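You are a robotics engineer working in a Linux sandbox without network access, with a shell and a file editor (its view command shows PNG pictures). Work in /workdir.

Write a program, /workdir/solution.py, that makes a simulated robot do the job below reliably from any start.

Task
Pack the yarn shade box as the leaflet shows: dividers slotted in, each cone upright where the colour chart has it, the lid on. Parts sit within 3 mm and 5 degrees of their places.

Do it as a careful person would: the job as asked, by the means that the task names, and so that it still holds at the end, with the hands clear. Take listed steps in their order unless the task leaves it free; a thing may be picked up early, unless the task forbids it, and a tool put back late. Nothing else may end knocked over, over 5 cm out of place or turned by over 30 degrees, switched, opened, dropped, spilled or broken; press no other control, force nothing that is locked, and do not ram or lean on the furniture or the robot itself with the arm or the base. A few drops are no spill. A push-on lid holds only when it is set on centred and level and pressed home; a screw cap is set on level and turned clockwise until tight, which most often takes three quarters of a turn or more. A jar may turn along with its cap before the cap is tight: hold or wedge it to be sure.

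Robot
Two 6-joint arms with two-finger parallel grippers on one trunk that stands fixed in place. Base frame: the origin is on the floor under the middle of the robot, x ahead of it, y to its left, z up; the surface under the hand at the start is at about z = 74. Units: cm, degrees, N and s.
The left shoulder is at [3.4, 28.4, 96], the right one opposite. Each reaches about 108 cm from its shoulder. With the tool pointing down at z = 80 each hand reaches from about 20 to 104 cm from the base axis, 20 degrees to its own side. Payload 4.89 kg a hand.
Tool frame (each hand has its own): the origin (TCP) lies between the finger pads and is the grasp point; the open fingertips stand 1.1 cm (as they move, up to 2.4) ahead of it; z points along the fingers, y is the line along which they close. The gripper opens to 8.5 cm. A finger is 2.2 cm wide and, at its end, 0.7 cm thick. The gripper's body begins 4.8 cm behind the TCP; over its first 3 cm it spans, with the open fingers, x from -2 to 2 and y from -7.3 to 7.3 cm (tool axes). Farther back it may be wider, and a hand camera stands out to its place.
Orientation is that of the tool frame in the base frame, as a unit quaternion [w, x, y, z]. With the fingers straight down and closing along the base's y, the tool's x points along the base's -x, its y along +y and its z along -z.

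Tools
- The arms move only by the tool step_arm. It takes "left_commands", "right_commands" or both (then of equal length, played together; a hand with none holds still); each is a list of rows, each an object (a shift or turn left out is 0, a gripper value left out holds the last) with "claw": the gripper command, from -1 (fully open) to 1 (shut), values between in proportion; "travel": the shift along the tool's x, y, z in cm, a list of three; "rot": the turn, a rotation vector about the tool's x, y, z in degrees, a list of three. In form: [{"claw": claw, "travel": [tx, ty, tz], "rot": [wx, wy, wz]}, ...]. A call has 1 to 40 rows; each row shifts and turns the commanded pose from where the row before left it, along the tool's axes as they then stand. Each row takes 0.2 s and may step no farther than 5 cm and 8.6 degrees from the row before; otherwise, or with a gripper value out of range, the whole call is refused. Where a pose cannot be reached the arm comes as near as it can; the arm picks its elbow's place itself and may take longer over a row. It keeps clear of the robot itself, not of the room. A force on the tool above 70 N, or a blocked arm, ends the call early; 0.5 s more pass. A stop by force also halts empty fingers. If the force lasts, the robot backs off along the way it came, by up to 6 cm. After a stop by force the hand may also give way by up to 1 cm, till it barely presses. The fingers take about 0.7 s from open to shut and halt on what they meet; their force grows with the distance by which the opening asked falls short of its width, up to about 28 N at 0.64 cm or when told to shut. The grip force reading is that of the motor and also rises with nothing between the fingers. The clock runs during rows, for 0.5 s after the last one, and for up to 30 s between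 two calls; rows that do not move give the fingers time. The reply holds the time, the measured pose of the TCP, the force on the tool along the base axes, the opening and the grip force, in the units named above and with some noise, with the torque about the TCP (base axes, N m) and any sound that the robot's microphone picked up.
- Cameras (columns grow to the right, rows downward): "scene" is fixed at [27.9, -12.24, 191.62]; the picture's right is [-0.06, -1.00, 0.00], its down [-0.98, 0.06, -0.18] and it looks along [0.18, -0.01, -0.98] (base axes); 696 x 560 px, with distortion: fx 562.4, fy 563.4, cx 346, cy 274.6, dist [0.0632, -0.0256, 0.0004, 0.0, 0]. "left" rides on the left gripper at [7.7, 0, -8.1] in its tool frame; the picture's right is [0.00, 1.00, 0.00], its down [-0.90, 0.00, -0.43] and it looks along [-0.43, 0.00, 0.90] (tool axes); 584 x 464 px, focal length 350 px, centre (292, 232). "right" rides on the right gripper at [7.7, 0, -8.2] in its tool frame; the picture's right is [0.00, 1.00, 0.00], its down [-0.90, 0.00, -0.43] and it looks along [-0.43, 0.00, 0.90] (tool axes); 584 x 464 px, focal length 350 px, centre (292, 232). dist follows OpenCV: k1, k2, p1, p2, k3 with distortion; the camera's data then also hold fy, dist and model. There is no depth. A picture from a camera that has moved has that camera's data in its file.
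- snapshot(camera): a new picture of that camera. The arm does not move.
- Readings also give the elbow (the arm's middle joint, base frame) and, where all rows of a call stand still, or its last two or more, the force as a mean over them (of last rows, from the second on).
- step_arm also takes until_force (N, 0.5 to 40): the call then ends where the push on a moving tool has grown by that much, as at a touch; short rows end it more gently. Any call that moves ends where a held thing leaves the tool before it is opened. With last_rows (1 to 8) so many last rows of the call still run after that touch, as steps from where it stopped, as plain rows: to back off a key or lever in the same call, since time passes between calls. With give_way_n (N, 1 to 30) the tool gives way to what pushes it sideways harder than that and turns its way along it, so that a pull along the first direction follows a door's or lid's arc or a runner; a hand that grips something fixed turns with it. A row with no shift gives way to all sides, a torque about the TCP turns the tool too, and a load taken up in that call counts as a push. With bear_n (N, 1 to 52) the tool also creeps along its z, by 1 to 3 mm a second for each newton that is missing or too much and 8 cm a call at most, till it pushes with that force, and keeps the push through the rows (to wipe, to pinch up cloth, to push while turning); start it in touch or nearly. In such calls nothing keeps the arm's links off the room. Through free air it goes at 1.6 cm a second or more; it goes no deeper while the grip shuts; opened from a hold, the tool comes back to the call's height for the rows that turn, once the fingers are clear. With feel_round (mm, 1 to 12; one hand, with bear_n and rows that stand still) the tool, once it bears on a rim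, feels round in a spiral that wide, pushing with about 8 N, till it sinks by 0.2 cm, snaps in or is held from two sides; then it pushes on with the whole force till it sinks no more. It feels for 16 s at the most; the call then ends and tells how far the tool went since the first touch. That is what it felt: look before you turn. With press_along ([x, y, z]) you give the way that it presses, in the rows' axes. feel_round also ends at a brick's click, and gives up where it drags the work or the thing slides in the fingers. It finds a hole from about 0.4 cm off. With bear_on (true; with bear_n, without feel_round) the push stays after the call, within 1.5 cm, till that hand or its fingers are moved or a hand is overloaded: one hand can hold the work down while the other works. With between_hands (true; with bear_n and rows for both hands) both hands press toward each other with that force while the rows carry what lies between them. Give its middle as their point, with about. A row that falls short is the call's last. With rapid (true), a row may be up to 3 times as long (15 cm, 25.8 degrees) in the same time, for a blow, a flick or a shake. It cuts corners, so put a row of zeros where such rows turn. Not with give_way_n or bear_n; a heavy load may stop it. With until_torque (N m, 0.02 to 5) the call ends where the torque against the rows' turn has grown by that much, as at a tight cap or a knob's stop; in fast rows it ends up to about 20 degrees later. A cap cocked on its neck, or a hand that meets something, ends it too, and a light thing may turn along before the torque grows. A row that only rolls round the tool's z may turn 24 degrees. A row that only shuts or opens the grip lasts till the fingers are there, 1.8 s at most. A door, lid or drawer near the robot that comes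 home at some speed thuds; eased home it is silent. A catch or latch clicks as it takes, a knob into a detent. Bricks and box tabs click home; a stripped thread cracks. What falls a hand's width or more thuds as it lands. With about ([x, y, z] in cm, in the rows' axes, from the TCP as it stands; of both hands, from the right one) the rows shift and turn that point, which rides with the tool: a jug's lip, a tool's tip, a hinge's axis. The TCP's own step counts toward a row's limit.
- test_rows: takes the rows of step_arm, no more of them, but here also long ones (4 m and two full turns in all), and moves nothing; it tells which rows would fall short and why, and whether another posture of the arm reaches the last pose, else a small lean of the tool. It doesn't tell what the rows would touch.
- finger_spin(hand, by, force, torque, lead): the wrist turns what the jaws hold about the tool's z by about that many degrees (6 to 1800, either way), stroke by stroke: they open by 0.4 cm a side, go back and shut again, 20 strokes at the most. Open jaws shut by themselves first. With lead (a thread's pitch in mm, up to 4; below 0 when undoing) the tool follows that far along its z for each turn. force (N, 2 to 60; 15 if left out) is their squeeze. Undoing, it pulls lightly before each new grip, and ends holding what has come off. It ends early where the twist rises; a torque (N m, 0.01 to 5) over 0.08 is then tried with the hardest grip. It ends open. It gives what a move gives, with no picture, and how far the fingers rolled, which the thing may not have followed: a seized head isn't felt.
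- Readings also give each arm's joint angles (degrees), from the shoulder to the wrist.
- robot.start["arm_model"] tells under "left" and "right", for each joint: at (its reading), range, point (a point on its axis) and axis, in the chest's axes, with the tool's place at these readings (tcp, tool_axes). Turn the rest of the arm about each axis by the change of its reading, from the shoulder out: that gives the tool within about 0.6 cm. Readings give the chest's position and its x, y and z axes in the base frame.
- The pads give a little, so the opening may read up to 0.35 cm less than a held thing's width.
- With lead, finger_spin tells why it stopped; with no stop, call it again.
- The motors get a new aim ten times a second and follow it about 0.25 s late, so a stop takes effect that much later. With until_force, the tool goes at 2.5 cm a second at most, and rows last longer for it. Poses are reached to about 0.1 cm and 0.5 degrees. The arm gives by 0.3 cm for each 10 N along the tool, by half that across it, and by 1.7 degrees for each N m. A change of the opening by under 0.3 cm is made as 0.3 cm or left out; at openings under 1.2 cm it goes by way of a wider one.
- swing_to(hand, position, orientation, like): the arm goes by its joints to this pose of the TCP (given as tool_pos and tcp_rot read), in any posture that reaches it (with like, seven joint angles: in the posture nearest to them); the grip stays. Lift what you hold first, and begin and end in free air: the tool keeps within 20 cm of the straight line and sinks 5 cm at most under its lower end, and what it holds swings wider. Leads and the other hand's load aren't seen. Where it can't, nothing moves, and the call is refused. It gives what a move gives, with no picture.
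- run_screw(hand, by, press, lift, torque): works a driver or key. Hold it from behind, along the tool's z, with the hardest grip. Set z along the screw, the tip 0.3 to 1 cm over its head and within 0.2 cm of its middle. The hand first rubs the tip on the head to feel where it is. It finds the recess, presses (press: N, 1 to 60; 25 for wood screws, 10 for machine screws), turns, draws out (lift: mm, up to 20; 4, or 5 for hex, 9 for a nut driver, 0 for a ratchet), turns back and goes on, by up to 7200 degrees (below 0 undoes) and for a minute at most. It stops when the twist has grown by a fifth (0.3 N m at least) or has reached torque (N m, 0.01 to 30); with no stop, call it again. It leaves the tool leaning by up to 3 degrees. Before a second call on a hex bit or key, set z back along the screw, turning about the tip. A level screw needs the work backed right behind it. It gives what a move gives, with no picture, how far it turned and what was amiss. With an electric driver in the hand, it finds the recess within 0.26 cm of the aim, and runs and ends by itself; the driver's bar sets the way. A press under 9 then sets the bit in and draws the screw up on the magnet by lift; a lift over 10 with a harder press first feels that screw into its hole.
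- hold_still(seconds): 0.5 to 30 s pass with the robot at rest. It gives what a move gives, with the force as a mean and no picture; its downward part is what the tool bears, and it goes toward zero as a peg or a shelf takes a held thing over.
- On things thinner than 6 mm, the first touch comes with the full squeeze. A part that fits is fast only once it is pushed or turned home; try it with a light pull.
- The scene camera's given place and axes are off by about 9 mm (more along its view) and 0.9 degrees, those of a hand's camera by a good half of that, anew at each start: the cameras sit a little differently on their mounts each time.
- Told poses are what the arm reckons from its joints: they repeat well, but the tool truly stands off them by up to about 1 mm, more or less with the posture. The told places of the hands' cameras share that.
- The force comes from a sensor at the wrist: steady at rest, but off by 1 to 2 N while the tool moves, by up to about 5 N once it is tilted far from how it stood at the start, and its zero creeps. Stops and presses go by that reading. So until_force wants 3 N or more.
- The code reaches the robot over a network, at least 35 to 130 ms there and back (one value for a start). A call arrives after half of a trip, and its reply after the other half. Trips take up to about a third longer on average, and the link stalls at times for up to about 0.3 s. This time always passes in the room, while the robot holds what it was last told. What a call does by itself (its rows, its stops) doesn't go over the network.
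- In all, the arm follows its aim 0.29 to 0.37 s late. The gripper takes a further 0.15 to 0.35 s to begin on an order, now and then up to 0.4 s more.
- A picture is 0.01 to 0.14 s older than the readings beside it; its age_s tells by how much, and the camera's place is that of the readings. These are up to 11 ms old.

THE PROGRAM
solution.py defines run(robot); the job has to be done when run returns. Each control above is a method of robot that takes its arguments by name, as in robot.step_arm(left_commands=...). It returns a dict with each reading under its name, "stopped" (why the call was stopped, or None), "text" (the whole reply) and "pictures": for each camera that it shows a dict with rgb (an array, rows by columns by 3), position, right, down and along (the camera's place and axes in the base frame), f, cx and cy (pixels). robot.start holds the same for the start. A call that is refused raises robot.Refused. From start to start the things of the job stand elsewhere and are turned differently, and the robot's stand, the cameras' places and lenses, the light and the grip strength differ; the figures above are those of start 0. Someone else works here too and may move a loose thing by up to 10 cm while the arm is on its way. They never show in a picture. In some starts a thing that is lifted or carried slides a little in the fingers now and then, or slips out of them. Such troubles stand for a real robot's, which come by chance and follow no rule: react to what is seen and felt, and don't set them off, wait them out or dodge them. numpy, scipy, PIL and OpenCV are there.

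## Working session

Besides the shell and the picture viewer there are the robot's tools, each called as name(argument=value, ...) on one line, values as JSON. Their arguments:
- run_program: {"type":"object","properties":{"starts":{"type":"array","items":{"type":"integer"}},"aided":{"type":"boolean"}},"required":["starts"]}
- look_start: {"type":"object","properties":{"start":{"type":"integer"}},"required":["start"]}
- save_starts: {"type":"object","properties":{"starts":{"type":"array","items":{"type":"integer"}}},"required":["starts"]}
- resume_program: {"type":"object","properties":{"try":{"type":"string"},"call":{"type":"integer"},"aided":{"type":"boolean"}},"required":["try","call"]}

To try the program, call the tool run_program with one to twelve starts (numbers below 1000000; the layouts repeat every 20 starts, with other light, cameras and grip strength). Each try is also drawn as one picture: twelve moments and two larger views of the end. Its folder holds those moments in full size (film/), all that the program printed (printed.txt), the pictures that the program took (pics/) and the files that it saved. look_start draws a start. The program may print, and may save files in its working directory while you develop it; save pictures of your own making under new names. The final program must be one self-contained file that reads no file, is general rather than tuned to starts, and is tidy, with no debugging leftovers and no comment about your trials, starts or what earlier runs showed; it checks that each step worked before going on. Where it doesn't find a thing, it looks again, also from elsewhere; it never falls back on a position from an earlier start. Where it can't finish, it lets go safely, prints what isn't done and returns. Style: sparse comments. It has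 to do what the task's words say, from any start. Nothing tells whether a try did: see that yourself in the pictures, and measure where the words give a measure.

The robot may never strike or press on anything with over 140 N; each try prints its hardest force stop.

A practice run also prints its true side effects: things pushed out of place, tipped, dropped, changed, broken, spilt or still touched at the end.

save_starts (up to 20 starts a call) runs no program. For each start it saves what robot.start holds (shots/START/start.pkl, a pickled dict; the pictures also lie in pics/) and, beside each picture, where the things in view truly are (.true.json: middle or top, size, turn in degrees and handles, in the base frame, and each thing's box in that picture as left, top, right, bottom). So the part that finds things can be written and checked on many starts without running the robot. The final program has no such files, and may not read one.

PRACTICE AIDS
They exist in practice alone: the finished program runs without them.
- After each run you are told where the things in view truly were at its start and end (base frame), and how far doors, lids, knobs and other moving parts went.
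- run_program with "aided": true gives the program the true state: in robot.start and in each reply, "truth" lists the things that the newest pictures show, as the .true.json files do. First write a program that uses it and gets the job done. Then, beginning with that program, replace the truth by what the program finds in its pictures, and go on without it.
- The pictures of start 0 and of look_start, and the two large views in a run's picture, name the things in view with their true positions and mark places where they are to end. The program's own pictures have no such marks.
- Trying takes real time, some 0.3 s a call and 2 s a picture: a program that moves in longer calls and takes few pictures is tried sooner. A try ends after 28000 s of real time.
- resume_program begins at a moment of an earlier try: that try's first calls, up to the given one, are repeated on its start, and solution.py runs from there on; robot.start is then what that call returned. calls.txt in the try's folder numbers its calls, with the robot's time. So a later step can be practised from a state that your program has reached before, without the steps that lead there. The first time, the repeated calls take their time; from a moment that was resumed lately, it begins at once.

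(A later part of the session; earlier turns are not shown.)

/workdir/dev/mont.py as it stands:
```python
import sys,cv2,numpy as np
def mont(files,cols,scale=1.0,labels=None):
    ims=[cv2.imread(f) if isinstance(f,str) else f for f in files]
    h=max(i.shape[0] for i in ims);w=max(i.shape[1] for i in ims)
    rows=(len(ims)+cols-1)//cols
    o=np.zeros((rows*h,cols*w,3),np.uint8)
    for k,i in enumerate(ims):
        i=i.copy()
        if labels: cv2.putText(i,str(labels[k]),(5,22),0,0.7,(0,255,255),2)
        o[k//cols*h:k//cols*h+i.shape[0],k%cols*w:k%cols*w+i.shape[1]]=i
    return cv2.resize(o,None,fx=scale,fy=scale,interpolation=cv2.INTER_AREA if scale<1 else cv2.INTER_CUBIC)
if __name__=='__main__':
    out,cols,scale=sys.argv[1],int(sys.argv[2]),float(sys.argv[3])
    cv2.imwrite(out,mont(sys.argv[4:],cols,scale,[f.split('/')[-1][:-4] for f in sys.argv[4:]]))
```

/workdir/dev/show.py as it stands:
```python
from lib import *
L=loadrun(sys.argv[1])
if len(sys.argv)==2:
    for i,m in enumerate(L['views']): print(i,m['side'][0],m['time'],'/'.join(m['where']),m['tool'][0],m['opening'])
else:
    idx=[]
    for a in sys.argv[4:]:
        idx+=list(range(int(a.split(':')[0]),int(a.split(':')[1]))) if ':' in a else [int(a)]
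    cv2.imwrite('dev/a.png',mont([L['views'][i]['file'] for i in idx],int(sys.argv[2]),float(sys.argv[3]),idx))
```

```bash
cd /workdir; sed -n 24,68p runs/018_start38/log.txt | cut -c1-135; echo ...; sed -n 90,118p runs/018_start38/log.txt | cut -c1-135; echo; sed -n 640,658p runs/018_start25/log.txt | cut -c1-150
```

```text
  97.8   put_card right P[0.   2.85 4.4 ][0. 0. 0.]
 103.3     fit gauge [v24] 0.91 [-0.   -0.04  0.  ] [-0. -0.  0.] 
 103.3     fit track_box [v24] 1.00 [-0.02 -0.01  0.  ] [0. 0. 0.] [ 60.97 -11.52  74.02]
 105.0     feed_end right P[61.12 -8.67 82.02][ 0.   0.  -3.2] -1 2.0 0.7789934371262293
 106.5       .. right ['move', 'feel'] [] [60.96 -8.61 83.13] 0.29 [0.0, -0.1, -0.9] [0.0, 0.0, 0.03]
 107.8       .. right ['move', 'settle'] [] [60.96 -8.61 83.15] 0.29 [0.08, 0.09, -0.88] [-0.04, 0.01, 0.03]
 109.1       .. right ['feed_end', 'slot_long'] [] [60.98 -8.61 82.7 ] 0.29 [0.49, -0.32, -0.44] [0.08, 0.04, 0.03]
 110.4       .. right ['feed_end', 'slot_long'] [] [60.85 -8.66 82.72] 0.29 [0.57, 0.28, -1.15] [-0.03, 0.03, 0.01]
 111.7       .. right ['feed_end', 'slot_long'] [] [60.76 -8.66 82.75] 0.29 [1.29, -0.45, -0.77] [0.05, 0.22, 0.03]
 111.7       => P[0. 0. 0.][0. 0. 0.]
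 111.7     feed_end right P[61.   -8.66 82.02][ 0.   0.  -3.2] 1 -3.5 -1.4589934371262294
 112.7       .. right ['move', 'feel'] [] [60.8  -8.65 81.95] 0.29 [1.0, -0.2, -0.6] [0.06, 0.0, 0.02]
 114.0       .. right ['move', 'settle'] [] [60.79 -8.64 81.97] 0.29 [0.54, -0.26, -0.7] [0.02, 0.02, 0.03]
 115.3       .. right ['feed_end', 'slot_long'] [] [60.77 -8.57 81.68] 0.32 [0.8, -0.59, -0.25] [0.03, -0.02, 0.07]
 116.6       .. right ['feed_end', 'slot_long'] [] [60.91 -8.61 81.68] 0.29 [0.44, -0.51, 0.63] [0.06, -0.08, 0.01]
 117.9       .. right ['feed_end', 'slot_long'] [] [60.75 -8.44 81.71] 0.29 [0.48, -0.51, 0.09] [-0.07, -0.01, 0.01]
 119.2       .. right ['feed_end', 'slot_long'] [] [60.91 -8.5  81.74] 0.29 [0.63, -0.45, 2.08] [0.07, -0.2, 0.0]
 120.5       .. right ['feed_end', 'slot_long'] [] [60.9  -8.46 81.72] 0.29 [1.38, -2.98, 2.3] [0.08, -0.19, -0.01]
 121.8       .. right ['feed_end', 'slot_long'] [] [60.81 -8.51 81.69] 0.29 [1.11, -0.9, 1.92] [0.16, -0.15, 0.03]
 123.1       .. right ['feed_end', 'slot_long'] [] [60.81 -8.71 81.69] 0.29 [0.33, 0.35, 0.09] [0.08, -0.05, 0.01]
 124.4       .. right ['feed_end', 'slot_long'] [] [60.83 -8.78 81.71] 0.29 [0.3, 0.51, -0.14] [0.02, 0.06, -0.01]
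 125.8       .. right ['feed_end', 'slot_long'] [] [60.91 -8.78 81.75] 0.29 [0.3, -0.34, 1.39] [0.1, -0.28, 0.03]
 127.1       .. right ['feed_end', 'slot_long'] [] [60.85 -8.88 81.71] 0.29 [0.09, 0.8, 1.69] [0.08, -0.15, 0.02]
 128.4       .. right ['feed_end', 'slot_long'] [] [60.79 -8.7  81.71] 0.29 [0.47, -1.35, 0.4] [0.04, -0.05, 0.04]
 129.7       .. right ['feed_end', 'slot_long'] [] [60.74 -8.54 81.66] 0.32 [1.03, -1.0, 0.17] [0.02, 0.08, 0.06]
 131.0       .. right ['feed_end', 'slot_long'] [] [60.83 -8.53 81.75] 0.29 [-0.29, -0.35, 1.26] [-0.02, -0.08, 0.0]
 132.3       .. right ['feed_end', 'slot_long'] [] [60.83 -8.47 81.72] 0.29 [1.15, -2.12, 1.79] [-0.01, 0.04, 0.03]
 133.6       .. right ['feed_end', 'slot_long'] [] [60.77 -8.29 81.67] 0.29 [1.06, -1.58, 1.62] [0.0, -0.04, 0.04]
 134.9       .. right ['feed_end', 'slot_long'] [] [60.81 -8.15 81.66] 0.32 [0.3, -1.0, 0.04] [0.05, 0.05, 0.07]
 136.2       .. right ['feed_end', 'slot_long'] [] [60.88 -8.15 81.76] 0.29 [0.73, 0.73, 3.17] [-0.07, -0.08, 0.05]
 137.5       .. right ['feed_end', 'slot_long'] [] [60.8  -8.61 81.7 ] 0.29 [0.0, 1.4, 0.82] [-0.01, 0.09, 0.0]
 138.9       .. right ['feed_end', 'slot_long'] [] [60.9  -8.56 81.76] 0.29 [-0.22, -0.41, 2.65] [-0.08, -0.09, 0.03]
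 140.2       .. right ['feed_end', 'slot_long'] [] [60.79 -8.91 81.7 ] 0.29 [0.57, 1.81, 2.47] [-0.05, 0.07, 0.04]
 140.2     hoist right 3.4285966457343875
 143.1       .. right ['move', 'feel'] [] [60.81 -9.   85.09] 0.29 [1.17, 0.17, -0.76] [-0.05, 0.2, 0.0]
 143.1       => weight 0.08 long divider
 143.1     level_card right P[0.   2.85 4.4 ][0. 0. 0.]
Trying again: the divider missed the box's rim
 148.1 withdraw
 148.1   set_down right
 148.1     free_spot right
 148.1       => P[ 69.22 -39.47  84.47][-121.4 -123.8   -9.5]
 153.6     lower right P[ 69.22 -39.47  84.47][-121.4 -123.8   -9.5]
 158.0       !! right ['move', 'feel'] ['TOUCH'] [ 69.21 -39.42  85.21] 0.29 [0.9, -0.4, -0.5] [0.03, 0.12, 0.04]
 161.8 pack long divider
...
 196.1     fit gauge [v32] 0.94 [-0.    0.01  0.  ] [-0. -0.  0.] 
 196.1     fit track_box [v32] 0.99 [0.   0.03 0.  ] [ 0.  0. -0.] [ 59.99 -13.3   74.02]
 198.5     feed_end right P[ 60.52 -10.5   82.02][  0.    0.  -10.8] -1 2.0 -1.6894926435699982
 200.2       !! right ['move', 'feel'] ['TOUCH'] [ 60.58 -10.5   83.67] 0.29 [0.7, -0.2, -1.2] [0.03, 0.06, 0.01]
 200.2     hoist right 1.4842235523871068
 202.3       .. right ['move', 'feel'] [] [ 60.7  -10.48  85.16] 0.29 [0.61, -0.18, -1.24] [0.06, 0.07, -0.01]
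 202.3       => weight 1.41 long divider
 202.3     level_card right P[0.   2.85 4.4 ][0. 0. 0.]
 206.6       !! right ['move', 'feel'] ['TOUCH'] [61.85 -4.78 83.56] 0.32 [-1.0, -0.4, 3.3] [0.04, 0.1, 0.0]
 209.2     fit gauge [v33] 0.97 [ 0.   -0.06 -0.  ] [ 0. -0. -0.] 
 209.2     fit track_box [v33] 0.99 [-0.06  0.01  0.  ] [0. 0. 0.] [ 59.94 -13.27  74.02]
 210.9     feed_end right P[ 60.47 -10.47  82.02][  0.    0.  -10.8] -1 2.0 1.1295899660895543
 212.5       .. right ['move', 'feel'] [] [ 60.35 -10.41  84.36] 0.29 [0.6, -0.2, 0.0] [0.05, 0.07, 0.01]
 213.8       .. right ['move', 'settle'] [] [ 60.46 -10.38  84.37] 0.29 [-0.07, 0.06, -0.17] [-0.02, -0.02, 0.02]
 215.1       .. right ['move', 'settle'] [] [ 60.45 -10.38  84.37] 0.29 [0.17, -0.38, -0.27] [0.05, 0.02, 0.0]
 216.4       .. right ['feed_end', 'slot_long'] [] [ 60.36 -10.39  83.97] 0.29 [0.58, -0.58, -0.25] [0.11, 0.04, 0.01]
 217.7       .. right ['feed_end', 'slot_long'] [] [ 60.21 -10.43  83.94] 0.29 [0.21, -0.58, -0.85] [0.1, -0.01, 0.01]
 219.1       .. right ['feed_end', 'slot_long'] [] [ 60.14 -10.41  83.95] 0.29 [0.74, -0.63, -0.52] [0.11, 0.13, 0.02]
 219.1       => P[0. 0. 0.][0. 0. 0.]
 219.1     feed_end right P[ 60.35 -10.45  82.02][  0.    0.  -10.8] 1 -3.5 -2.2495899660895544
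 220.1       .. right ['move', 'feel'] [] [ 60.15 -10.41  83.22] 0.29 [0.5, -0.9, -0.8] [0.14, 0.07, 0.01]
 221.4       .. right ['move', 'settle'] [] [ 60.15 -10.42  83.22] 0.29 [0.45, -0.81, -0.64] [0.12, 0.07, 0.02]
 222.7       .. right ['feed_end', 'slot_long'] [] [ 60.17 -10.39  82.89] 0.29 [0.56, -0.66, -0.47] [0.13, 0.08, 0.0]
 224.0       .. right ['feed_end', 'slot_long'] [] [ 60.28 -10.36  82.9 ] 0.29 [0.53, -0.1, -0.74] [0.03, 0.07, 0.01]
 225.3       .. right ['feed_end', 'slot_long'] [] [ 60.45 -10.45  82.88] 0.29 [1.01, 0.03, -0.09] [0.03, 0.13, 0.03]
 225.3       => P[-0.  0.  0.][0. 0. 0.]
 226.2     press_home right P[ 60.4  -10.46  82.02][  0.    0.  -10.8] P[ 60.47 -10.47  78.42][  0.    0.  -10.8]
 228.9       !! right ['move', 'feel'] ['TOUCH'] [ 60.57 -10.41  79.98] 0.29 [0.8, 0.3, 0.5] [-0.06, -0.01, 0.01]
 228.9       => True

 697.6     in_place black cone P[ 2.85 -5.7   6.8 ][0. 0. 0.] 0.26
 697.6       => True [-0.  0.  0.] None []
 697.6     in_place white cone P[ 8.55 -5.7   6.8 ][0. 0. 0.] 0.26
 697.6       => True [ 0.04 -0.12  0.  ] None []
 697.6     => True
 697.6   take lid
 697.6     seize Plan(0.2 right lid open 4.2 w 2.6 at [0.  0.  9.4] ang [11.  0.  0.])
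 701.5       fit refit [v106] 0.99 [-0.02 -0.06  0.  ] [0. 0. 0.] [ 79.61 -38.26  73.98]
 701.5       fit refit [v106] 0.99 [-0.02 -0.06  0.  ] [0. 0. 0.] [ 79.61 -38.26  73.98]
 706.0       fit refit [v107] 0.90 [-0.02 -0.08  0.  ] [0. 0. 0.] [ 79.69 -38.26  73.98]
 706.0       fit refit [v107] 0.88 [-0.02 -0.08  0.  ] [ 0.   0.  -0.1] [ 79.69 -38.26  73.98]
 707.9     hoist right 2
 710.2       .. right ['move', 'feel'] [] [ 79.63 -38.23  85.38] 2.57 [0.22, -0.31, -2.45] [0.05, 0.03, -0.03]
 711.8       .. right ['move', 'feel'] [] [ 79.7  -38.2   83.44] 2.57 [0.9, -0.1, -1.3] [0.0, 0.14, -0.02]
 713.3       .. right ['let_go', 'hoist'] [] [ 79.69 -38.19  83.45] 3.74 [0.43, -0.31, 0.35] [0.07, 0.05, 0.0]
 715.6       .. right ['move', 'let_go'] [] [ 79.68 -38.2   91.4 ] 3.74 [0.4, -0.6, -0.7] [0.07, 0.09, -0.04]
Trying again: the lid is stuck
 715.6 withdraw
 715.6 close
```

```bash
cd /workdir; sed -n 62,84p runs/018_start22/log.txt | cut -c1-135; python3 dev/show.py 018_start38 2 1.0 24 26 32 33
```

```text
 139.2 pack long divider
 139.2   in_place long divider P[ 0.   -2.85  4.4 ][0. 0. 0.]
 139.2   take long divider
 143.2     seize Plan(1.1 right long divider open 1.9 w 0.3 at [0.  0.  0.7] ang [-86.   0.   0.])
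 147.6       fit refit [v27] 0.97 [0.   0.02 0.  ] [0. 0. 0.] [ 52.13 -37.47  78.18]
 147.6       fit refit [v27] 0.97 [0.   0.02 0.  ] [0. 0. 0.] [ 52.13 -37.47  78.18]
 152.0       fit refit [v28] 0.68 [ 0.   -0.02  0.  ] [0.  0.  0.1] [ 52.14 -37.47  78.18]
 152.0       fit refit [v28] 0.68 [ 0.   -0.02  0.  ] [0. 0. 0.] [ 52.14 -37.47  78.18]
 153.5     hoist right 2
 155.8       .. right ['move', 'feel'] [] [ 52.13 -37.47  80.84] 0.29 [-0.45, -0.36, -1.02] [0.07, -0.04, -0.02]
 155.8       => weight 0.08 long divider
 155.8   put_card right P[ 0.   -2.85  4.4 ][0. 0. 0.]
 161.1     fit gauge [v29] 0.86 [-0.    0.03  0.  ] [-0. -0.  0.] 
 161.1     fit track_box [v29] 0.98 [ 0.01 -0.01  0.  ] [ 0.  0. -0.] [ 55.1  -10.46  73.98]
 163.4     feed_end right P[55.56 -7.64 81.98][ 0.   0.  -9.2] -1 2.0 -1.5778683344339144
 164.8       .. right ['move', 'feel'] [] [55.4  -7.63 83.44] 0.29 [1.0, 0.3, -0.5] [-0.02, 0.13, -0.02]
 166.1       .. right ['move', 'settle'] [] [55.4  -7.63 83.46] 0.29 [0.9, 0.08, -0.71] [0.05, 0.11, -0.02]
 166.1     hoist right 1.9895882811261458
 168.3       .. right ['move', 'feel'] [] [55.4  -7.62 85.45] 0.29 [-0.06, -0.28, -1.36] [-0.02, 0.03, -0.03]
 168.3       => weight 1.36 long divider
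 168.3     level_card right P[ 0.   -2.85  4.4 ][  0.   0. 180.]
 173.1       !! right ['move', 'feel'] ['TOUCH'] [56.55 -1.85 82.64] 0.29 [-0.6, -0.3, -0.3] [0.05, -0.06, -0.01]
 175.8     fit gauge [v30] 0.86 [-0. -0.  0.] [ 0.  0. -0.] 
```

View /workdir/dev/a.png

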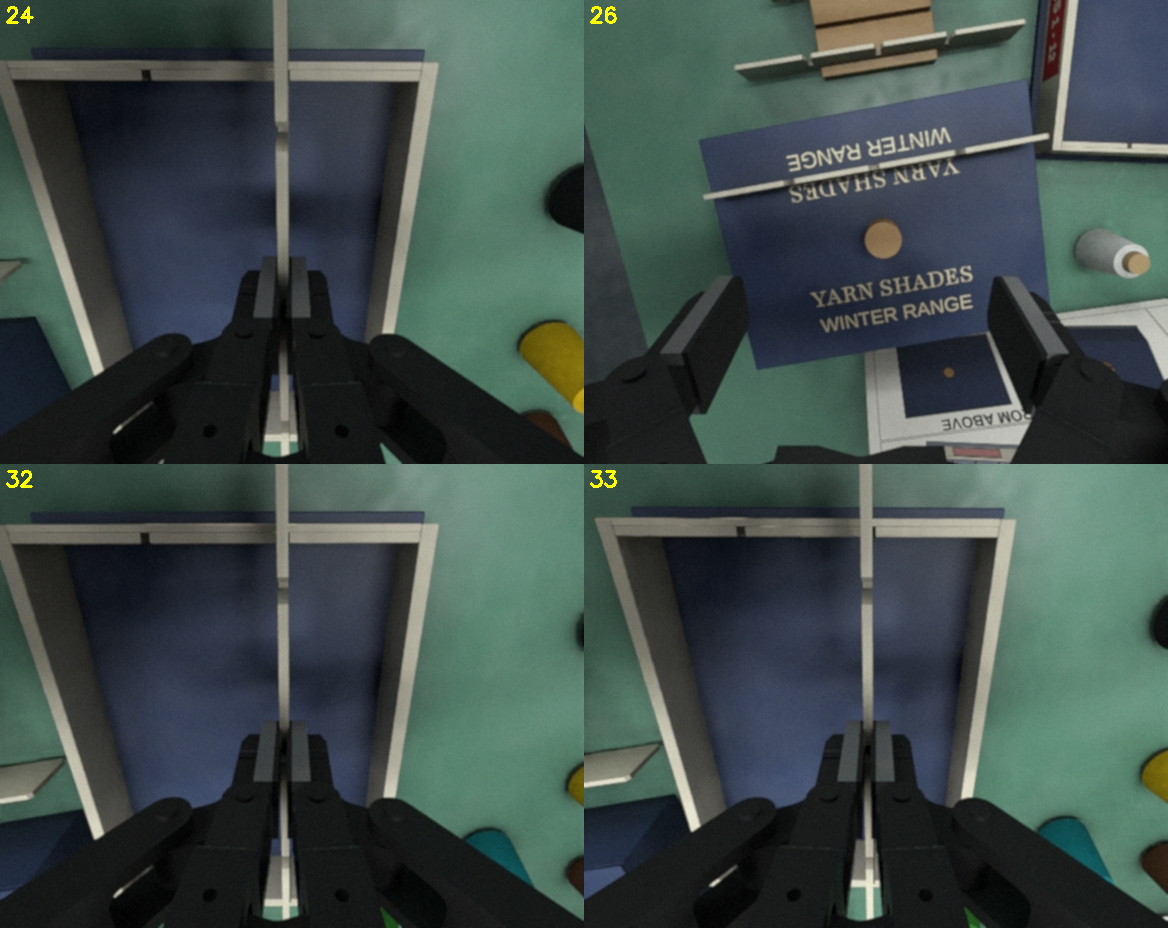

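```bash
cd /workdir; cat > dev/t40.py <<'E'
from lib import *
for run in sys.argv[1:]:
    C=pickle.load(open(f'runs/{run}/log.pkl','rb'))['calls']; rows=[]
    for a,c in zip(C,C[1:]):
        if 'right_mean force' in c and c['right_tool_pos'][2]>82.4 and c['right_grip_width']<.5 and c['right_tool_pos']!=a['right_tool_pos'] and not c['stopped']:
            w,*x=c['right_tcp_rot']; R=Rotation.from_quat([*x,w]).as_matrix()
            if R[2,2]<-.99: rows.append([*c['right_force'],*c['right_mean force'],*c['right_moment'],*R[:2,0],c['time']])
    r=np.array(rows); r=r[r[:,5]<1.2]
    A=np.c_[r[:,0],np.ones(len(r))]; ky=np.linalg.lstsq(A,r[:,7],rcond=None)[0]; B=np.c_[r[:,1],np.ones(len(r))]; kx=np.linalg.lstsq(B,r[:,6],rcond=None)[0]
    print(run,len(r),'sd F',r[:,:3].std(0).round(2),'sd mean',r[:,3:6].std(0).round(2),'sd F-mean',(r[:,:3]-r[:,3:6]).std(0).round(2),'sd M',r[:,6:9].std(0).round(3),'k',ky[0].round(3),kx[0].round(3),'res',(r[:,7]-A@ky).std().round(3),(r[:,6]-B@kx).std().round(3))
E
python3 dev/t40.py 018_start38 018_start25 018_start22 018_start26 017_start21 017_start33; grep -n "" runs/018_start38/calls.txt | sed -n 78,100p | cut -c1-150
```

```text
018_start38 41 sd F [0.48 0.42 0.43] sd mean [0.44 0.37 0.37] sd F-mean [0.2  0.19 0.17] sd M [0.062 0.068 0.019] k 0.138 -0.135 res 0.015 0.025
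018_start25 23 sd F [0.39 0.26 0.35] sd mean [0.35 0.26 0.34] sd F-mean [0.19 0.12 0.18] sd M [0.036 0.059 0.009] k 0.146 -0.131 res 0.013 0.013
018_start22 28 sd F [0.43 0.34 0.48] sd mean [0.37 0.27 0.45] sd F-mean [0.14 0.19 0.17] sd M [0.048 0.067 0.014] k 0.152 -0.131 res 0.012 0.016
018_start26 24 sd F [0.28 0.28 0.26] sd mean [0.23 0.17 0.23] sd F-mean [0.14 0.17 0.13] sd M [0.043 0.043 0.014] k 0.143 -0.147 res 0.016 0.012
017_start21 23 sd F [0.22 0.3  0.28] sd mean [0.16 0.22 0.16] sd F-mean [0.17 0.15 0.18] sd M [0.042 0.034 0.014] k 0.124 -0.134 res 0.02 0.009
017_start33 28 sd F [0.38 0.25 0.24] sd mean [0.34 0.21 0.24] sd F-mean [0.14 0.13 0.11] sd M [0.037 0.041 0.011] k 0.087 -0.14 res 0.025 0.012
78:78 134.9 s step_arm
79:79 136.2 s step_arm
80:80 137.5 s step_arm
81:81 138.9 s step_arm
82:82 140.2 s step_arm
83:83 143.1 s step_arm
84:84 145.2 s step_arm
85:85 148.1 s step_arm
86:86 153.6 s step_arm
87:87 156.7 s step_arm
88:88 158.0 s step_arm
89:89 159.5 s step_arm
90:90 161.8 s step_arm
91:91 164.1 s step_arm
92:92 164.2 s snapshot
93:93 167.9 s step_arm
94:94 168.1 s snapshot
95:95 170.6 s step_arm
96:96 170.7 s snapshot
97:97 174.4 s step_arm
98:98 174.5 s snapshot
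99:99 178.7 s step_arm
100:100 178.8 s snapshot
```

```bash
cd /workdir; cat > solution.py <<'E'
def run(robot):
    for camera in ("scene", "right"):
        r = robot.snapshot(camera=camera)
    print([(t["name"], t["centre"], t["yaw"], t["tilt"], t["foot_top_z"]) for t in r["truth"] if t["name"] in ("shade box", "long divider")])
E
```

```text
(no output)
```

resume_program(try="018_start38", call=82, aided=true)

```text
start 38: the program ran to its end; ended at 140 s after 2 calls; force stops 0; side effects: sb long0 is still touched; picture: runs/019_start38/film.png
truly, at the start (base frame, cm): shade box middle [60.9, -11.5, 76.2], turned -3.0 degrees; long divider middle [56.8, -37.1, 76.4], turned -90.0 degrees; long divider middle [59.8, -37.1, 76.4], turned -90.0 degrees; short divider middle [47.8, -37.0, 76.4], turned -90.0 degrees; short divider middle [50.8, -37.1, 76.4], turned -90.0 degrees; short divider middle [53.8, -37.1, 76.4], turned -90.0 degrees; sample cone middle [78.3, 30.0, 77.0], turned -3.0 degrees; sample cone middle [56.9, 37.0, 77.0], turned -85.0 degrees; sample cone middle [68.9, 10.3, 77.0], turned 91.0 degrees; sample cone middle [77.9, -6.8, 77.0], turned 1.0 degrees; sample cone middle [74.3, 2.7, 77.0], turned -94.0 degrees; sample cone middle [47.3, 10.3, 77.0], turned -113.0 degrees; sample cone middle [85.3, 37.7, 77.0], turned -66.0 degrees; sample cone middle [58.8, 24.1, 77.0], turned 117.0 degrees; sample cone middle [78.5, 11.5, 77.0], turned 139.0 degrees; sample cone middle [49.8, 33.7, 77.0], turned 149.0 degrees
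truly, at the end (base frame, cm): shade box middle [59.9, -13.2, 76.2], turned -11.0 degrees; long divider middle [60.6, -8.9, 79.7], turned -3.0 degrees; long divider middle [59.8, -37.1, 76.4], turned -90.0 degrees; short divider middle [47.8, -37.0, 76.4], turned -90.0 degrees; short divider middle [50.8, -37.1, 76.4], turned -90.0 degrees; short divider middle [53.8, -37.1, 76.4], turned -90.0 degrees; sample cone middle [78.3, 30.0, 77.0], turned -3.0 degrees; sample cone middle [56.9, 37.0, 77.0], turned -85.0 degrees; sample cone middle [68.9, 10.3, 77.0], turned 91.0 degrees; sample cone middle [77.9, -6.8, 77.0], turned 1.0 degrees; sample cone middle [74.3, 2.7, 77.0], turned -94.0 degrees; sample cone middle [47.3, 10.3, 77.0], turned -113.0 degrees; sample cone middle [85.3, 37.7, 77.0], turned -66.0 degrees; sample cone middle [58.8, 24.1, 77.0], turned 117.0 degrees; sample cone middle [78.5, 11.5, 77.0], turned 139.0 degrees; sample cone middle [49.8, 33.7, 77.0], turned 149.0 degrees
[('shade box', [59.9, -13.2, 76.2], -11.0, 0, [74.0, 78.4]), ('long divider', [60.6, -8.9, 79.7], -3.0, 2, [77.4, 81.9]), ('long divider', [59.8, -37.1, 76.4], -90.0, 0, [74.6, 78.2])]
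```

resume_program(try="018_start38", call=84, aided=true)

```text
start 38: the program ran to its end; ended at 146 s after 2 calls; force stops 0; side effects: sb long0 is still touched; picture: runs/020_start38/film.png
truly, at the start (base frame, cm): shade box middle [60.9, -11.5, 76.2], turned -3.0 degrees; long divider middle [56.8, -37.1, 76.4], turned -90.0 degrees; long divider middle [59.8, -37.1, 76.4], turned -90.0 degrees; short divider middle [47.8, -37.0, 76.4], turned -90.0 degrees; short divider middle [50.8, -37.1, 76.4], turned -90.0 degrees; short divider middle [53.8, -37.1, 76.4], turned -90.0 degrees; sample cone middle [78.3, 30.0, 77.0], turned -3.0 degrees; sample cone middle [56.9, 37.0, 77.0], turned -85.0 degrees; sample cone middle [68.9, 10.3, 77.0], turned 91.0 degrees; sample cone middle [77.9, -6.8, 77.0], turned 1.0 degrees; sample cone middle [74.3, 2.7, 77.0], turned -94.0 degrees; sample cone middle [47.3, 10.3, 77.0], turned -113.0 degrees; sample cone middle [85.3, 37.7, 77.0], turned -66.0 degrees; sample cone middle [58.8, 24.1, 77.0], turned 117.0 degrees; sample cone middle [78.5, 11.5, 77.0], turned 139.0 degrees; sample cone middle [49.8, 33.7, 77.0], turned 149.0 degrees
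truly, at the end (base frame, cm): shade box middle [59.9, -13.2, 76.2], turned -11.0 degrees; long divider middle [61.3, -2.7, 83.3], turned -3.0 degrees; long divider middle [59.8, -37.1, 76.4], turned -90.0 degrees; short divider middle [47.8, -37.0, 76.4], turned -90.0 degrees; short divider middle [50.8, -37.1, 76.4], turned -90.0 degrees; short divider middle [53.8, -37.1, 76.4], turned -90.0 degrees; sample cone middle [78.3, 30.0, 77.0], turned -3.0 degrees; sample cone middle [56.9, 37.0, 77.0], turned -85.0 degrees; sample cone middle [68.9, 10.3, 77.0], turned 91.0 degrees; sample cone middle [77.9, -6.8, 77.0], turned 1.0 degrees; sample cone middle [74.3, 2.7, 77.0], turned -94.0 degrees; sample cone middle [47.3, 10.3, 77.0], turned -113.0 degrees; sample cone middle [85.3, 37.7, 77.0], turned -66.0 degrees; sample cone middle [58.8, 24.1, 77.0], turned 117.0 degrees; sample cone middle [78.5, 11.5, 77.0], turned 139.0 degrees; sample cone middle [49.8, 33.7, 77.0], turned 149.0 degrees
[('shade box', [59.9, -13.2, 76.2], -11.0, 0, [74.0, 78.4]), ('long divider', [61.3, -2.7, 83.3], -3.0, 1, [81.2, 85.3]), ('long divider', [59.8, -37.1, 76.4], -90.0, 0, [74.6, 78.2])]
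```

resume_program(try="018_start38", call=66, aided=true)

```text
start 38: the program ran to its end; ended at 120 s after 2 calls; force stops 0; side effects: sb long0 is still touched; picture: runs/021_start38/film.png
truly, at the start (base frame, cm): shade box middle [60.9, -11.5, 76.2], turned -3.0 degrees; long divider middle [56.8, -37.1, 76.4], turned -90.0 degrees; long divider middle [59.8, -37.1, 76.4], turned -90.0 degrees; short divider middle [47.8, -37.0, 76.4], turned -90.0 degrees; short divider middle [50.8, -37.1, 76.4], turned -90.0 degrees; short divider middle [53.8, -37.1, 76.4], turned -90.0 degrees; sample cone middle [78.3, 30.0, 77.0], turned -3.0 degrees; sample cone middle [56.9, 37.0, 77.0], turned -85.0 degrees; sample cone middle [68.9, 10.3, 77.0], turned 91.0 degrees; sample cone middle [77.9, -6.8, 77.0], turned 1.0 degrees; sample cone middle [74.3, 2.7, 77.0], turned -94.0 degrees; sample cone middle [47.3, 10.3, 77.0], turned -113.0 degrees; sample cone middle [85.3, 37.7, 77.0], turned -66.0 degrees; sample cone middle [58.8, 24.1, 77.0], turned 117.0 degrees; sample cone middle [78.5, 11.5, 77.0], turned 139.0 degrees; sample cone middle [49.8, 33.7, 77.0], turned 149.0 degrees
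truly, at the end (base frame, cm): shade box middle [60.0, -12.8, 76.2], turned -11.0 degrees; long divider middle [60.9, -8.5, 79.6], turned -3.0 degrees; long divider middle [59.8, -37.1, 76.4], turned -90.0 degrees; short divider middle [47.8, -37.0, 76.4], turned -90.0 degrees; short divider middle [50.8, -37.1, 76.4], turned -90.0 degrees; short divider middle [53.8, -37.1, 76.4], turned -90.0 degrees; sample cone middle [78.3, 30.0, 77.0], turned -3.0 degrees; sample cone middle [56.9, 37.0, 77.0], turned -85.0 degrees; sample cone middle [68.9, 10.3, 77.0], turned 91.0 degrees; sample cone middle [77.9, -6.8, 77.0], turned 1.0 degrees; sample cone middle [74.3, 2.7, 77.0], turned -94.0 degrees; sample cone middle [47.3, 10.3, 77.0], turned -113.0 degrees; sample cone middle [85.3, 37.7, 77.0], turned -66.0 degrees; sample cone middle [58.8, 24.1, 77.0], turned 117.0 degrees; sample cone middle [78.5, 11.5, 77.0], turned 139.0 degrees; sample cone middle [49.8, 33.7, 77.0], turned 149.0 degrees
[('shade box', [60.0, -12.8, 76.2], -11.0, 0, [74.0, 78.4]), ('long divider', [60.9, -8.5, 79.6], -3.0, 3, [77.3, 82.0]), ('long divider', [59.8, -37.1, 76.4], -90.0, 0, [74.6, 78.2])]
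```

```bash
cd /workdir; sed -n 52,82p runs/018_start38/calls.txt | tr '\n' ';'; python3 - <<'E'
import pickle,numpy as np
from scipy.spatial.transform import Rotation as R
C=pickle.load(open('runs/018_start38/log.pkl','rb'))['calls']
for c in C:
    if 104<c['time']<141:
        w,*x=c['right_tcp_rot']; e=R.from_quat([*x,w]).as_euler('ZYX',True).round(1)
        F=np.array(c['right_force']);M=np.array(c['right_moment'])
        print(c['time'],c['right_tool_pos'],e,F,'Ms',np.round([M[0]+.14*F[1],M[1]-.14*F[0],M[2]],2),[l for l in c['text'].split('\n') if 'sound' in l or 'heard' in l])
E
```

```text
52 97.8 s step_arm;53 103.3 s step_arm;54 103.4 s snapshot;55 105.0 s step_arm;56 106.5 s step_arm;57 107.8 s step_arm;58 109.1 s step_arm;59 110.4 s step_arm;60 111.7 s step_arm;61 112.7 s step_arm;62 114.0 s step_arm;63 115.3 s step_arm;64 116.6 s step_arm;65 117.9 s step_arm;66 119.2 s step_arm;67 120.5 s step_arm;68 121.8 s step_arm;69 123.1 s step_arm;70 124.4 s step_arm;71 125.8 s step_arm;72 127.1 s step_arm;73 128.4 s step_arm;74 129.7 s step_arm;75 131.0 s step_arm;76 132.3 s step_arm;77 133.6 s step_arm;78 134.9 s step_arm;79 136.2 s step_arm;80 137.5 s step_arm;81 138.9 s step_arm;82 140.2 s step_arm;105.0 [61.15, -8.66, 85.12] [1.769e+02 1.000e-01 1.798e+02] [ 0.8 -0.2 -0.3] Ms [-0.03  0.02  0.01] []
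106.5 [60.96, -8.61, 83.13] [ 176.9    2.  -179.9] [ 0.  -0.1 -0.9] Ms [-0.01  0.    0.03] []
107.8 [60.96, -8.61, 83.15] [ 176.9    2.  -179.9] [ 0.1  0.2 -1. ] Ms [-0.01 -0.    0.03] []
109.1 [60.98, -8.61, 82.7] [ 176.9    2.  -179.9] [ 0.4 -0.5 -0.2] Ms [ 0.01 -0.02  0.03] []
110.4 [60.85, -8.66, 82.72] [ 176.9    3.6 -180. ] [ 0.3  0.3 -1. ] Ms [ 0.01 -0.01  0.01] []
111.7 [60.76, -8.66, 82.75] [176.9   5.2 180. ] [ 1.8 -0.3 -0.9] Ms [ 0.01 -0.03  0.03] []
112.7 [60.8, -8.65, 81.95] [ 176.9    3.6 -179.9] [ 1.  -0.2 -0.6] Ms [ 0.03 -0.14  0.02] []
114.0 [60.79, -8.64, 81.97] [ 176.9    3.6 -179.9] [ 0.6 -0.1 -0.6] Ms [ 0.01 -0.06  0.03] []
115.3 [60.77, -8.57, 81.68] [ 176.6    3.6 -179.9] [-0.5 -0.4 -0.4] Ms [-0.03  0.05  0.07] []
116.6 [60.91, -8.61, 81.68] [ 176.4    2.5 -180. ] [ 0.6 -0.6  0.9] Ms [-0.02 -0.16  0.01] []
117.9 [60.75, -8.44, 81.71] [ 176.4    2.1 -179.8] [0.9 0.1 0. ] Ms [-0.06 -0.14  0.01] []
119.2 [60.91, -8.5, 81.74] [176.4   1.  179.9] [ 0.9 -0.5  1.9] Ms [ 0.   -0.33  0.  ] []
120.5 [60.9, -8.46, 81.72] [ 176.4    0.9 -179.9] [ 1.4 -3.1  2.3] Ms [-0.35 -0.39 -0.01] []
121.8 [60.81, -8.51, 81.69] [176.4   0.9 180. ] [ 1.  -0.9  2.1] Ms [ 0.03 -0.29  0.03] []
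123.1 [60.81, -8.71, 81.69] [176.3   0.6 179.9] [-0.1 -0.1  0.1] Ms [ 0.07 -0.04  0.01] []
124.4 [60.83, -8.78, 81.71] [176.3   0.5 179.9] [ 0.6  0.9 -0.3] Ms [ 0.15 -0.02 -0.01] []
125.8 [60.91, -8.78, 81.75] [ 176.7   -0.6 -180. ] [ 0.8 -0.1  1.3] Ms [ 0.09 -0.39  0.03] []
127.1 [60.85, -8.88, 81.71] [ 176.7   -0.7 -180. ] [-0.3  0.7  1.5] Ms [ 0.18 -0.11  0.02] []
128.4 [60.79, -8.7, 81.71] [ 176.8   -0.9 -179.9] [ 0.1 -1.5  0.3] Ms [-0.17 -0.06  0.04] []
129.7 [60.74, -8.54, 81.66] [ 176.8   -1.  -180. ] [ 0.5 -0.8 -0.4] Ms [-0.09  0.01  0.06] []
131.0 [60.83, -8.53, 81.75] [176.6  -2.  179.9] [-0.6 -0.2  1.5] Ms [-0.05  0.    0.  ] []
132.3 [60.83, -8.47, 81.72] [ 176.7   -2.1 -179.9] [ 1.5 -2.   1.9] Ms [-0.29 -0.17  0.03] []
133.6 [60.77, -8.29, 81.67] [176.7  -2.1 179.9] [ 0.7 -1.6  1.7] Ms [-0.22 -0.14  0.04] []
134.9 [60.81, -8.15, 81.66] [176.8  -2.2 179.9] [ 0.  -0.7 -0.3] Ms [-0.05  0.05  0.07] []
136.2 [60.88, -8.15, 81.76] [176.8  -3.4 180. ] [0.6 0.7 3.3] Ms [ 0.03 -0.16  0.05] []
137.5 [60.8, -8.61, 81.7] [176.8  -3.6 180. ] [0.1 0.9 0.9] Ms [0.12 0.08 0.  ] []
138.9 [60.9, -8.56, 81.76] [176.8  -5.  179.9] [ 0.2 -0.4  3. ] Ms [-0.14 -0.12  0.03] []
140.2 [60.79, -8.91, 81.7] [176.8  -5.2 179.8] [0.1 2.4 2.5] Ms [0.29 0.06 0.04] []
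```

resume_program(try="018_start38", call=57, aided=true)

```text
start 38: the program ran to its end; ended at 108 s after 2 calls; force stops 0; side effects: sb long0 is still touched; picture: runs/022_start38/film.png
truly, at the start (base frame, cm): shade box middle [60.9, -11.5, 76.2], turned -3.0 degrees; long divider middle [56.8, -37.1, 76.4], turned -90.0 degrees; long divider middle [59.8, -37.1, 76.4], turned -90.0 degrees; short divider middle [47.8, -37.0, 76.4], turned -90.0 degrees; short divider middle [50.8, -37.1, 76.4], turned -90.0 degrees; short divider middle [53.8, -37.1, 76.4], turned -90.0 degrees; sample cone middle [78.3, 30.0, 77.0], turned -3.0 degrees; sample cone middle [56.9, 37.0, 77.0], turned -85.0 degrees; sample cone middle [68.9, 10.3, 77.0], turned 91.0 degrees; sample cone middle [77.9, -6.8, 77.0], turned 1.0 degrees; sample cone middle [74.3, 2.7, 77.0], turned -94.0 degrees; sample cone middle [47.3, 10.3, 77.0], turned -113.0 degrees; sample cone middle [85.3, 37.7, 77.0], turned -66.0 degrees; sample cone middle [58.8, 24.1, 77.0], turned 117.0 degrees; sample cone middle [78.5, 11.5, 77.0], turned 139.0 degrees; sample cone middle [49.8, 33.7, 77.0], turned 149.0 degrees
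truly, at the end (base frame, cm): shade box middle [60.9, -11.5, 76.2], turned -3.0 degrees; long divider middle [61.0, -8.6, 81.0], turned -3.0 degrees; long divider middle [59.8, -37.1, 76.4], turned -90.0 degrees; short divider middle [47.8, -37.0, 76.4], turned -90.0 degrees; short divider middle [50.8, -37.1, 76.4], turned -90.0 degrees; short divider middle [53.8, -37.1, 76.4], turned -90.0 degrees; sample cone middle [78.3, 30.0, 77.0], turned -3.0 degrees; sample cone middle [56.9, 37.0, 77.0], turned -85.0 degrees; sample cone middle [68.9, 10.3, 77.0], turned 91.0 degrees; sample cone middle [77.9, -6.8, 77.0], turned 1.0 degrees; sample cone middle [74.3, 2.7, 77.0], turned -94.0 degrees; sample cone middle [47.3, 10.3, 77.0], turned -113.0 degrees; sample cone middle [85.3, 37.7, 77.0], turned -66.0 degrees; sample cone middle [58.8, 24.1, 77.0], turned 117.0 degrees; sample cone middle [78.5, 11.5, 77.0], turned 139.0 degrees; sample cone middle [49.8, 33.7, 77.0], turned 149.0 degrees
[('shade box', [60.9, -11.5, 76.2], -3.0, 0, [74.0, 78.4]), ('long divider', [61.0, -8.6, 81.0], -3.0, 2, [78.8, 83.1]), ('long divider', [59.8, -37.1, 76.4], -90.0, 0, [74.6, 78.2])]
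```

resume_program(try="018_start38", call=62, aided=true)

```text
start 38: the program ran to its end; ended at 114 s after 2 calls; force stops 0; side effects: sb long0 is still touched; picture: runs/023_start38/film.png
truly, at the start (base frame, cm): shade box middle [60.9, -11.5, 76.2], turned -3.0 degrees; long divider middle [56.8, -37.1, 76.4], turned -90.0 degrees; long divider middle [59.8, -37.1, 76.4], turned -90.0 degrees; short divider middle [47.8, -37.0, 76.4], turned -90.0 degrees; short divider middle [50.8, -37.1, 76.4], turned -90.0 degrees; short divider middle [53.8, -37.1, 76.4], turned -90.0 degrees; sample cone middle [78.3, 30.0, 77.0], turned -3.0 degrees; sample cone middle [56.9, 37.0, 77.0], turned -85.0 degrees; sample cone middle [68.9, 10.3, 77.0], turned 91.0 degrees; sample cone middle [77.9, -6.8, 77.0], turned 1.0 degrees; sample cone middle [74.3, 2.7, 77.0], turned -94.0 degrees; sample cone middle [47.3, 10.3, 77.0], turned -113.0 degrees; sample cone middle [85.3, 37.7, 77.0], turned -66.0 degrees; sample cone middle [58.8, 24.1, 77.0], turned 117.0 degrees; sample cone middle [78.5, 11.5, 77.0], turned 139.0 degrees; sample cone middle [49.8, 33.7, 77.0], turned 149.0 degrees
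truly, at the end (base frame, cm): shade box middle [60.9, -11.5, 76.2], turned -3.0 degrees; long divider middle [60.9, -8.6, 79.8], turned -3.0 degrees; long divider middle [59.8, -37.1, 76.4], turned -90.0 degrees; short divider middle [47.8, -37.0, 76.4], turned -90.0 degrees; short divider middle [50.8, -37.1, 76.4], turned -90.0 degrees; short divider middle [53.8, -37.1, 76.4], turned -90.0 degrees; sample cone middle [78.3, 30.0, 77.0], turned -3.0 degrees; sample cone middle [56.9, 37.0, 77.0], turned -85.0 degrees; sample cone middle [68.9, 10.3, 77.0], turned 91.0 degrees; sample cone middle [77.9, -6.8, 77.0], turned 1.0 degrees; sample cone middle [74.3, 2.7, 77.0], turned -94.0 degrees; sample cone middle [47.3, 10.3, 77.0], turned -113.0 degrees; sample cone middle [85.3, 37.7, 77.0], turned -66.0 degrees; sample cone middle [58.8, 24.1, 77.0], turned 117.0 degrees; sample cone middle [78.5, 11.5, 77.0], turned 139.0 degrees; sample cone middle [49.8, 33.7, 77.0], turned 149.0 degrees
[('shade box', [60.9, -11.5, 76.2], -3.0, 0, [74.0, 78.4]), ('long divider', [60.9, -8.6, 79.8], -3.0, 3, [77.3, 82.3]), ('long divider', [59.8, -37.1, 76.4], -90.0, 0, [74.6, 78.2])]
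```

resume_program(try="018_start38", call=63, aided=true)

```text
start 38: the program ran to its end; ended at 116 s after 2 calls; force stops 0; side effects: sb long0 is still touched; picture: runs/024_start38/film.png
truly, at the start (base frame, cm): shade box middle [60.9, -11.5, 76.2], turned -3.0 degrees; long divider middle [56.8, -37.1, 76.4], turned -90.0 degrees; long divider middle [59.8, -37.1, 76.4], turned -90.0 degrees; short divider middle [47.8, -37.0, 76.4], turned -90.0 degrees; short divider middle [50.8, -37.1, 76.4], turned -90.0 degrees; short divider middle [53.8, -37.1, 76.4], turned -90.0 degrees; sample cone middle [78.3, 30.0, 77.0], turned -3.0 degrees; sample cone middle [56.9, 37.0, 77.0], turned -85.0 degrees; sample cone middle [68.9, 10.3, 77.0], turned 91.0 degrees; sample cone middle [77.9, -6.8, 77.0], turned 1.0 degrees; sample cone middle [74.3, 2.7, 77.0], turned -94.0 degrees; sample cone middle [47.3, 10.3, 77.0], turned -113.0 degrees; sample cone middle [85.3, 37.7, 77.0], turned -66.0 degrees; sample cone middle [58.8, 24.1, 77.0], turned 117.0 degrees; sample cone middle [78.5, 11.5, 77.0], turned 139.0 degrees; sample cone middle [49.8, 33.7, 77.0], turned 149.0 degrees
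truly, at the end (base frame, cm): shade box middle [60.0, -12.8, 76.2], turned -11.0 degrees; long divider middle [60.9, -8.5, 79.6], turned -4.0 degrees; long divider middle [59.8, -37.1, 76.4], turned -90.0 degrees; short divider middle [47.8, -37.0, 76.4], turned -90.0 degrees; short divider middle [50.8, -37.1, 76.4], turned -90.0 degrees; short divider middle [53.8, -37.1, 76.4], turned -90.0 degrees; sample cone middle [78.3, 30.0, 77.0], turned -3.0 degrees; sample cone middle [56.9, 37.0, 77.0], turned -85.0 degrees; sample cone middle [68.9, 10.3, 77.0], turned 91.0 degrees; sample cone middle [77.9, -6.8, 77.0], turned 1.0 degrees; sample cone middle [74.3, 2.7, 77.0], turned -94.0 degrees; sample cone middle [47.3, 10.3, 77.0], turned -113.0 degrees; sample cone middle [85.3, 37.7, 77.0], turned -66.0 degrees; sample cone middle [58.8, 24.1, 77.0], turned 117.0 degrees; sample cone middle [78.5, 11.5, 77.0], turned 139.0 degrees; sample cone middle [49.8, 33.7, 77.0], turned 149.0 degrees
[('shade box', [60.0, -12.8, 76.2], -11.0, 0, [74.0, 78.4]), ('long divider', [60.9, -8.5, 79.6], -4.0, 4, [76.9, 82.2]), ('long divider', [59.8, -37.1, 76.4], -90.0, 0, [74.6, 78.2])]
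```

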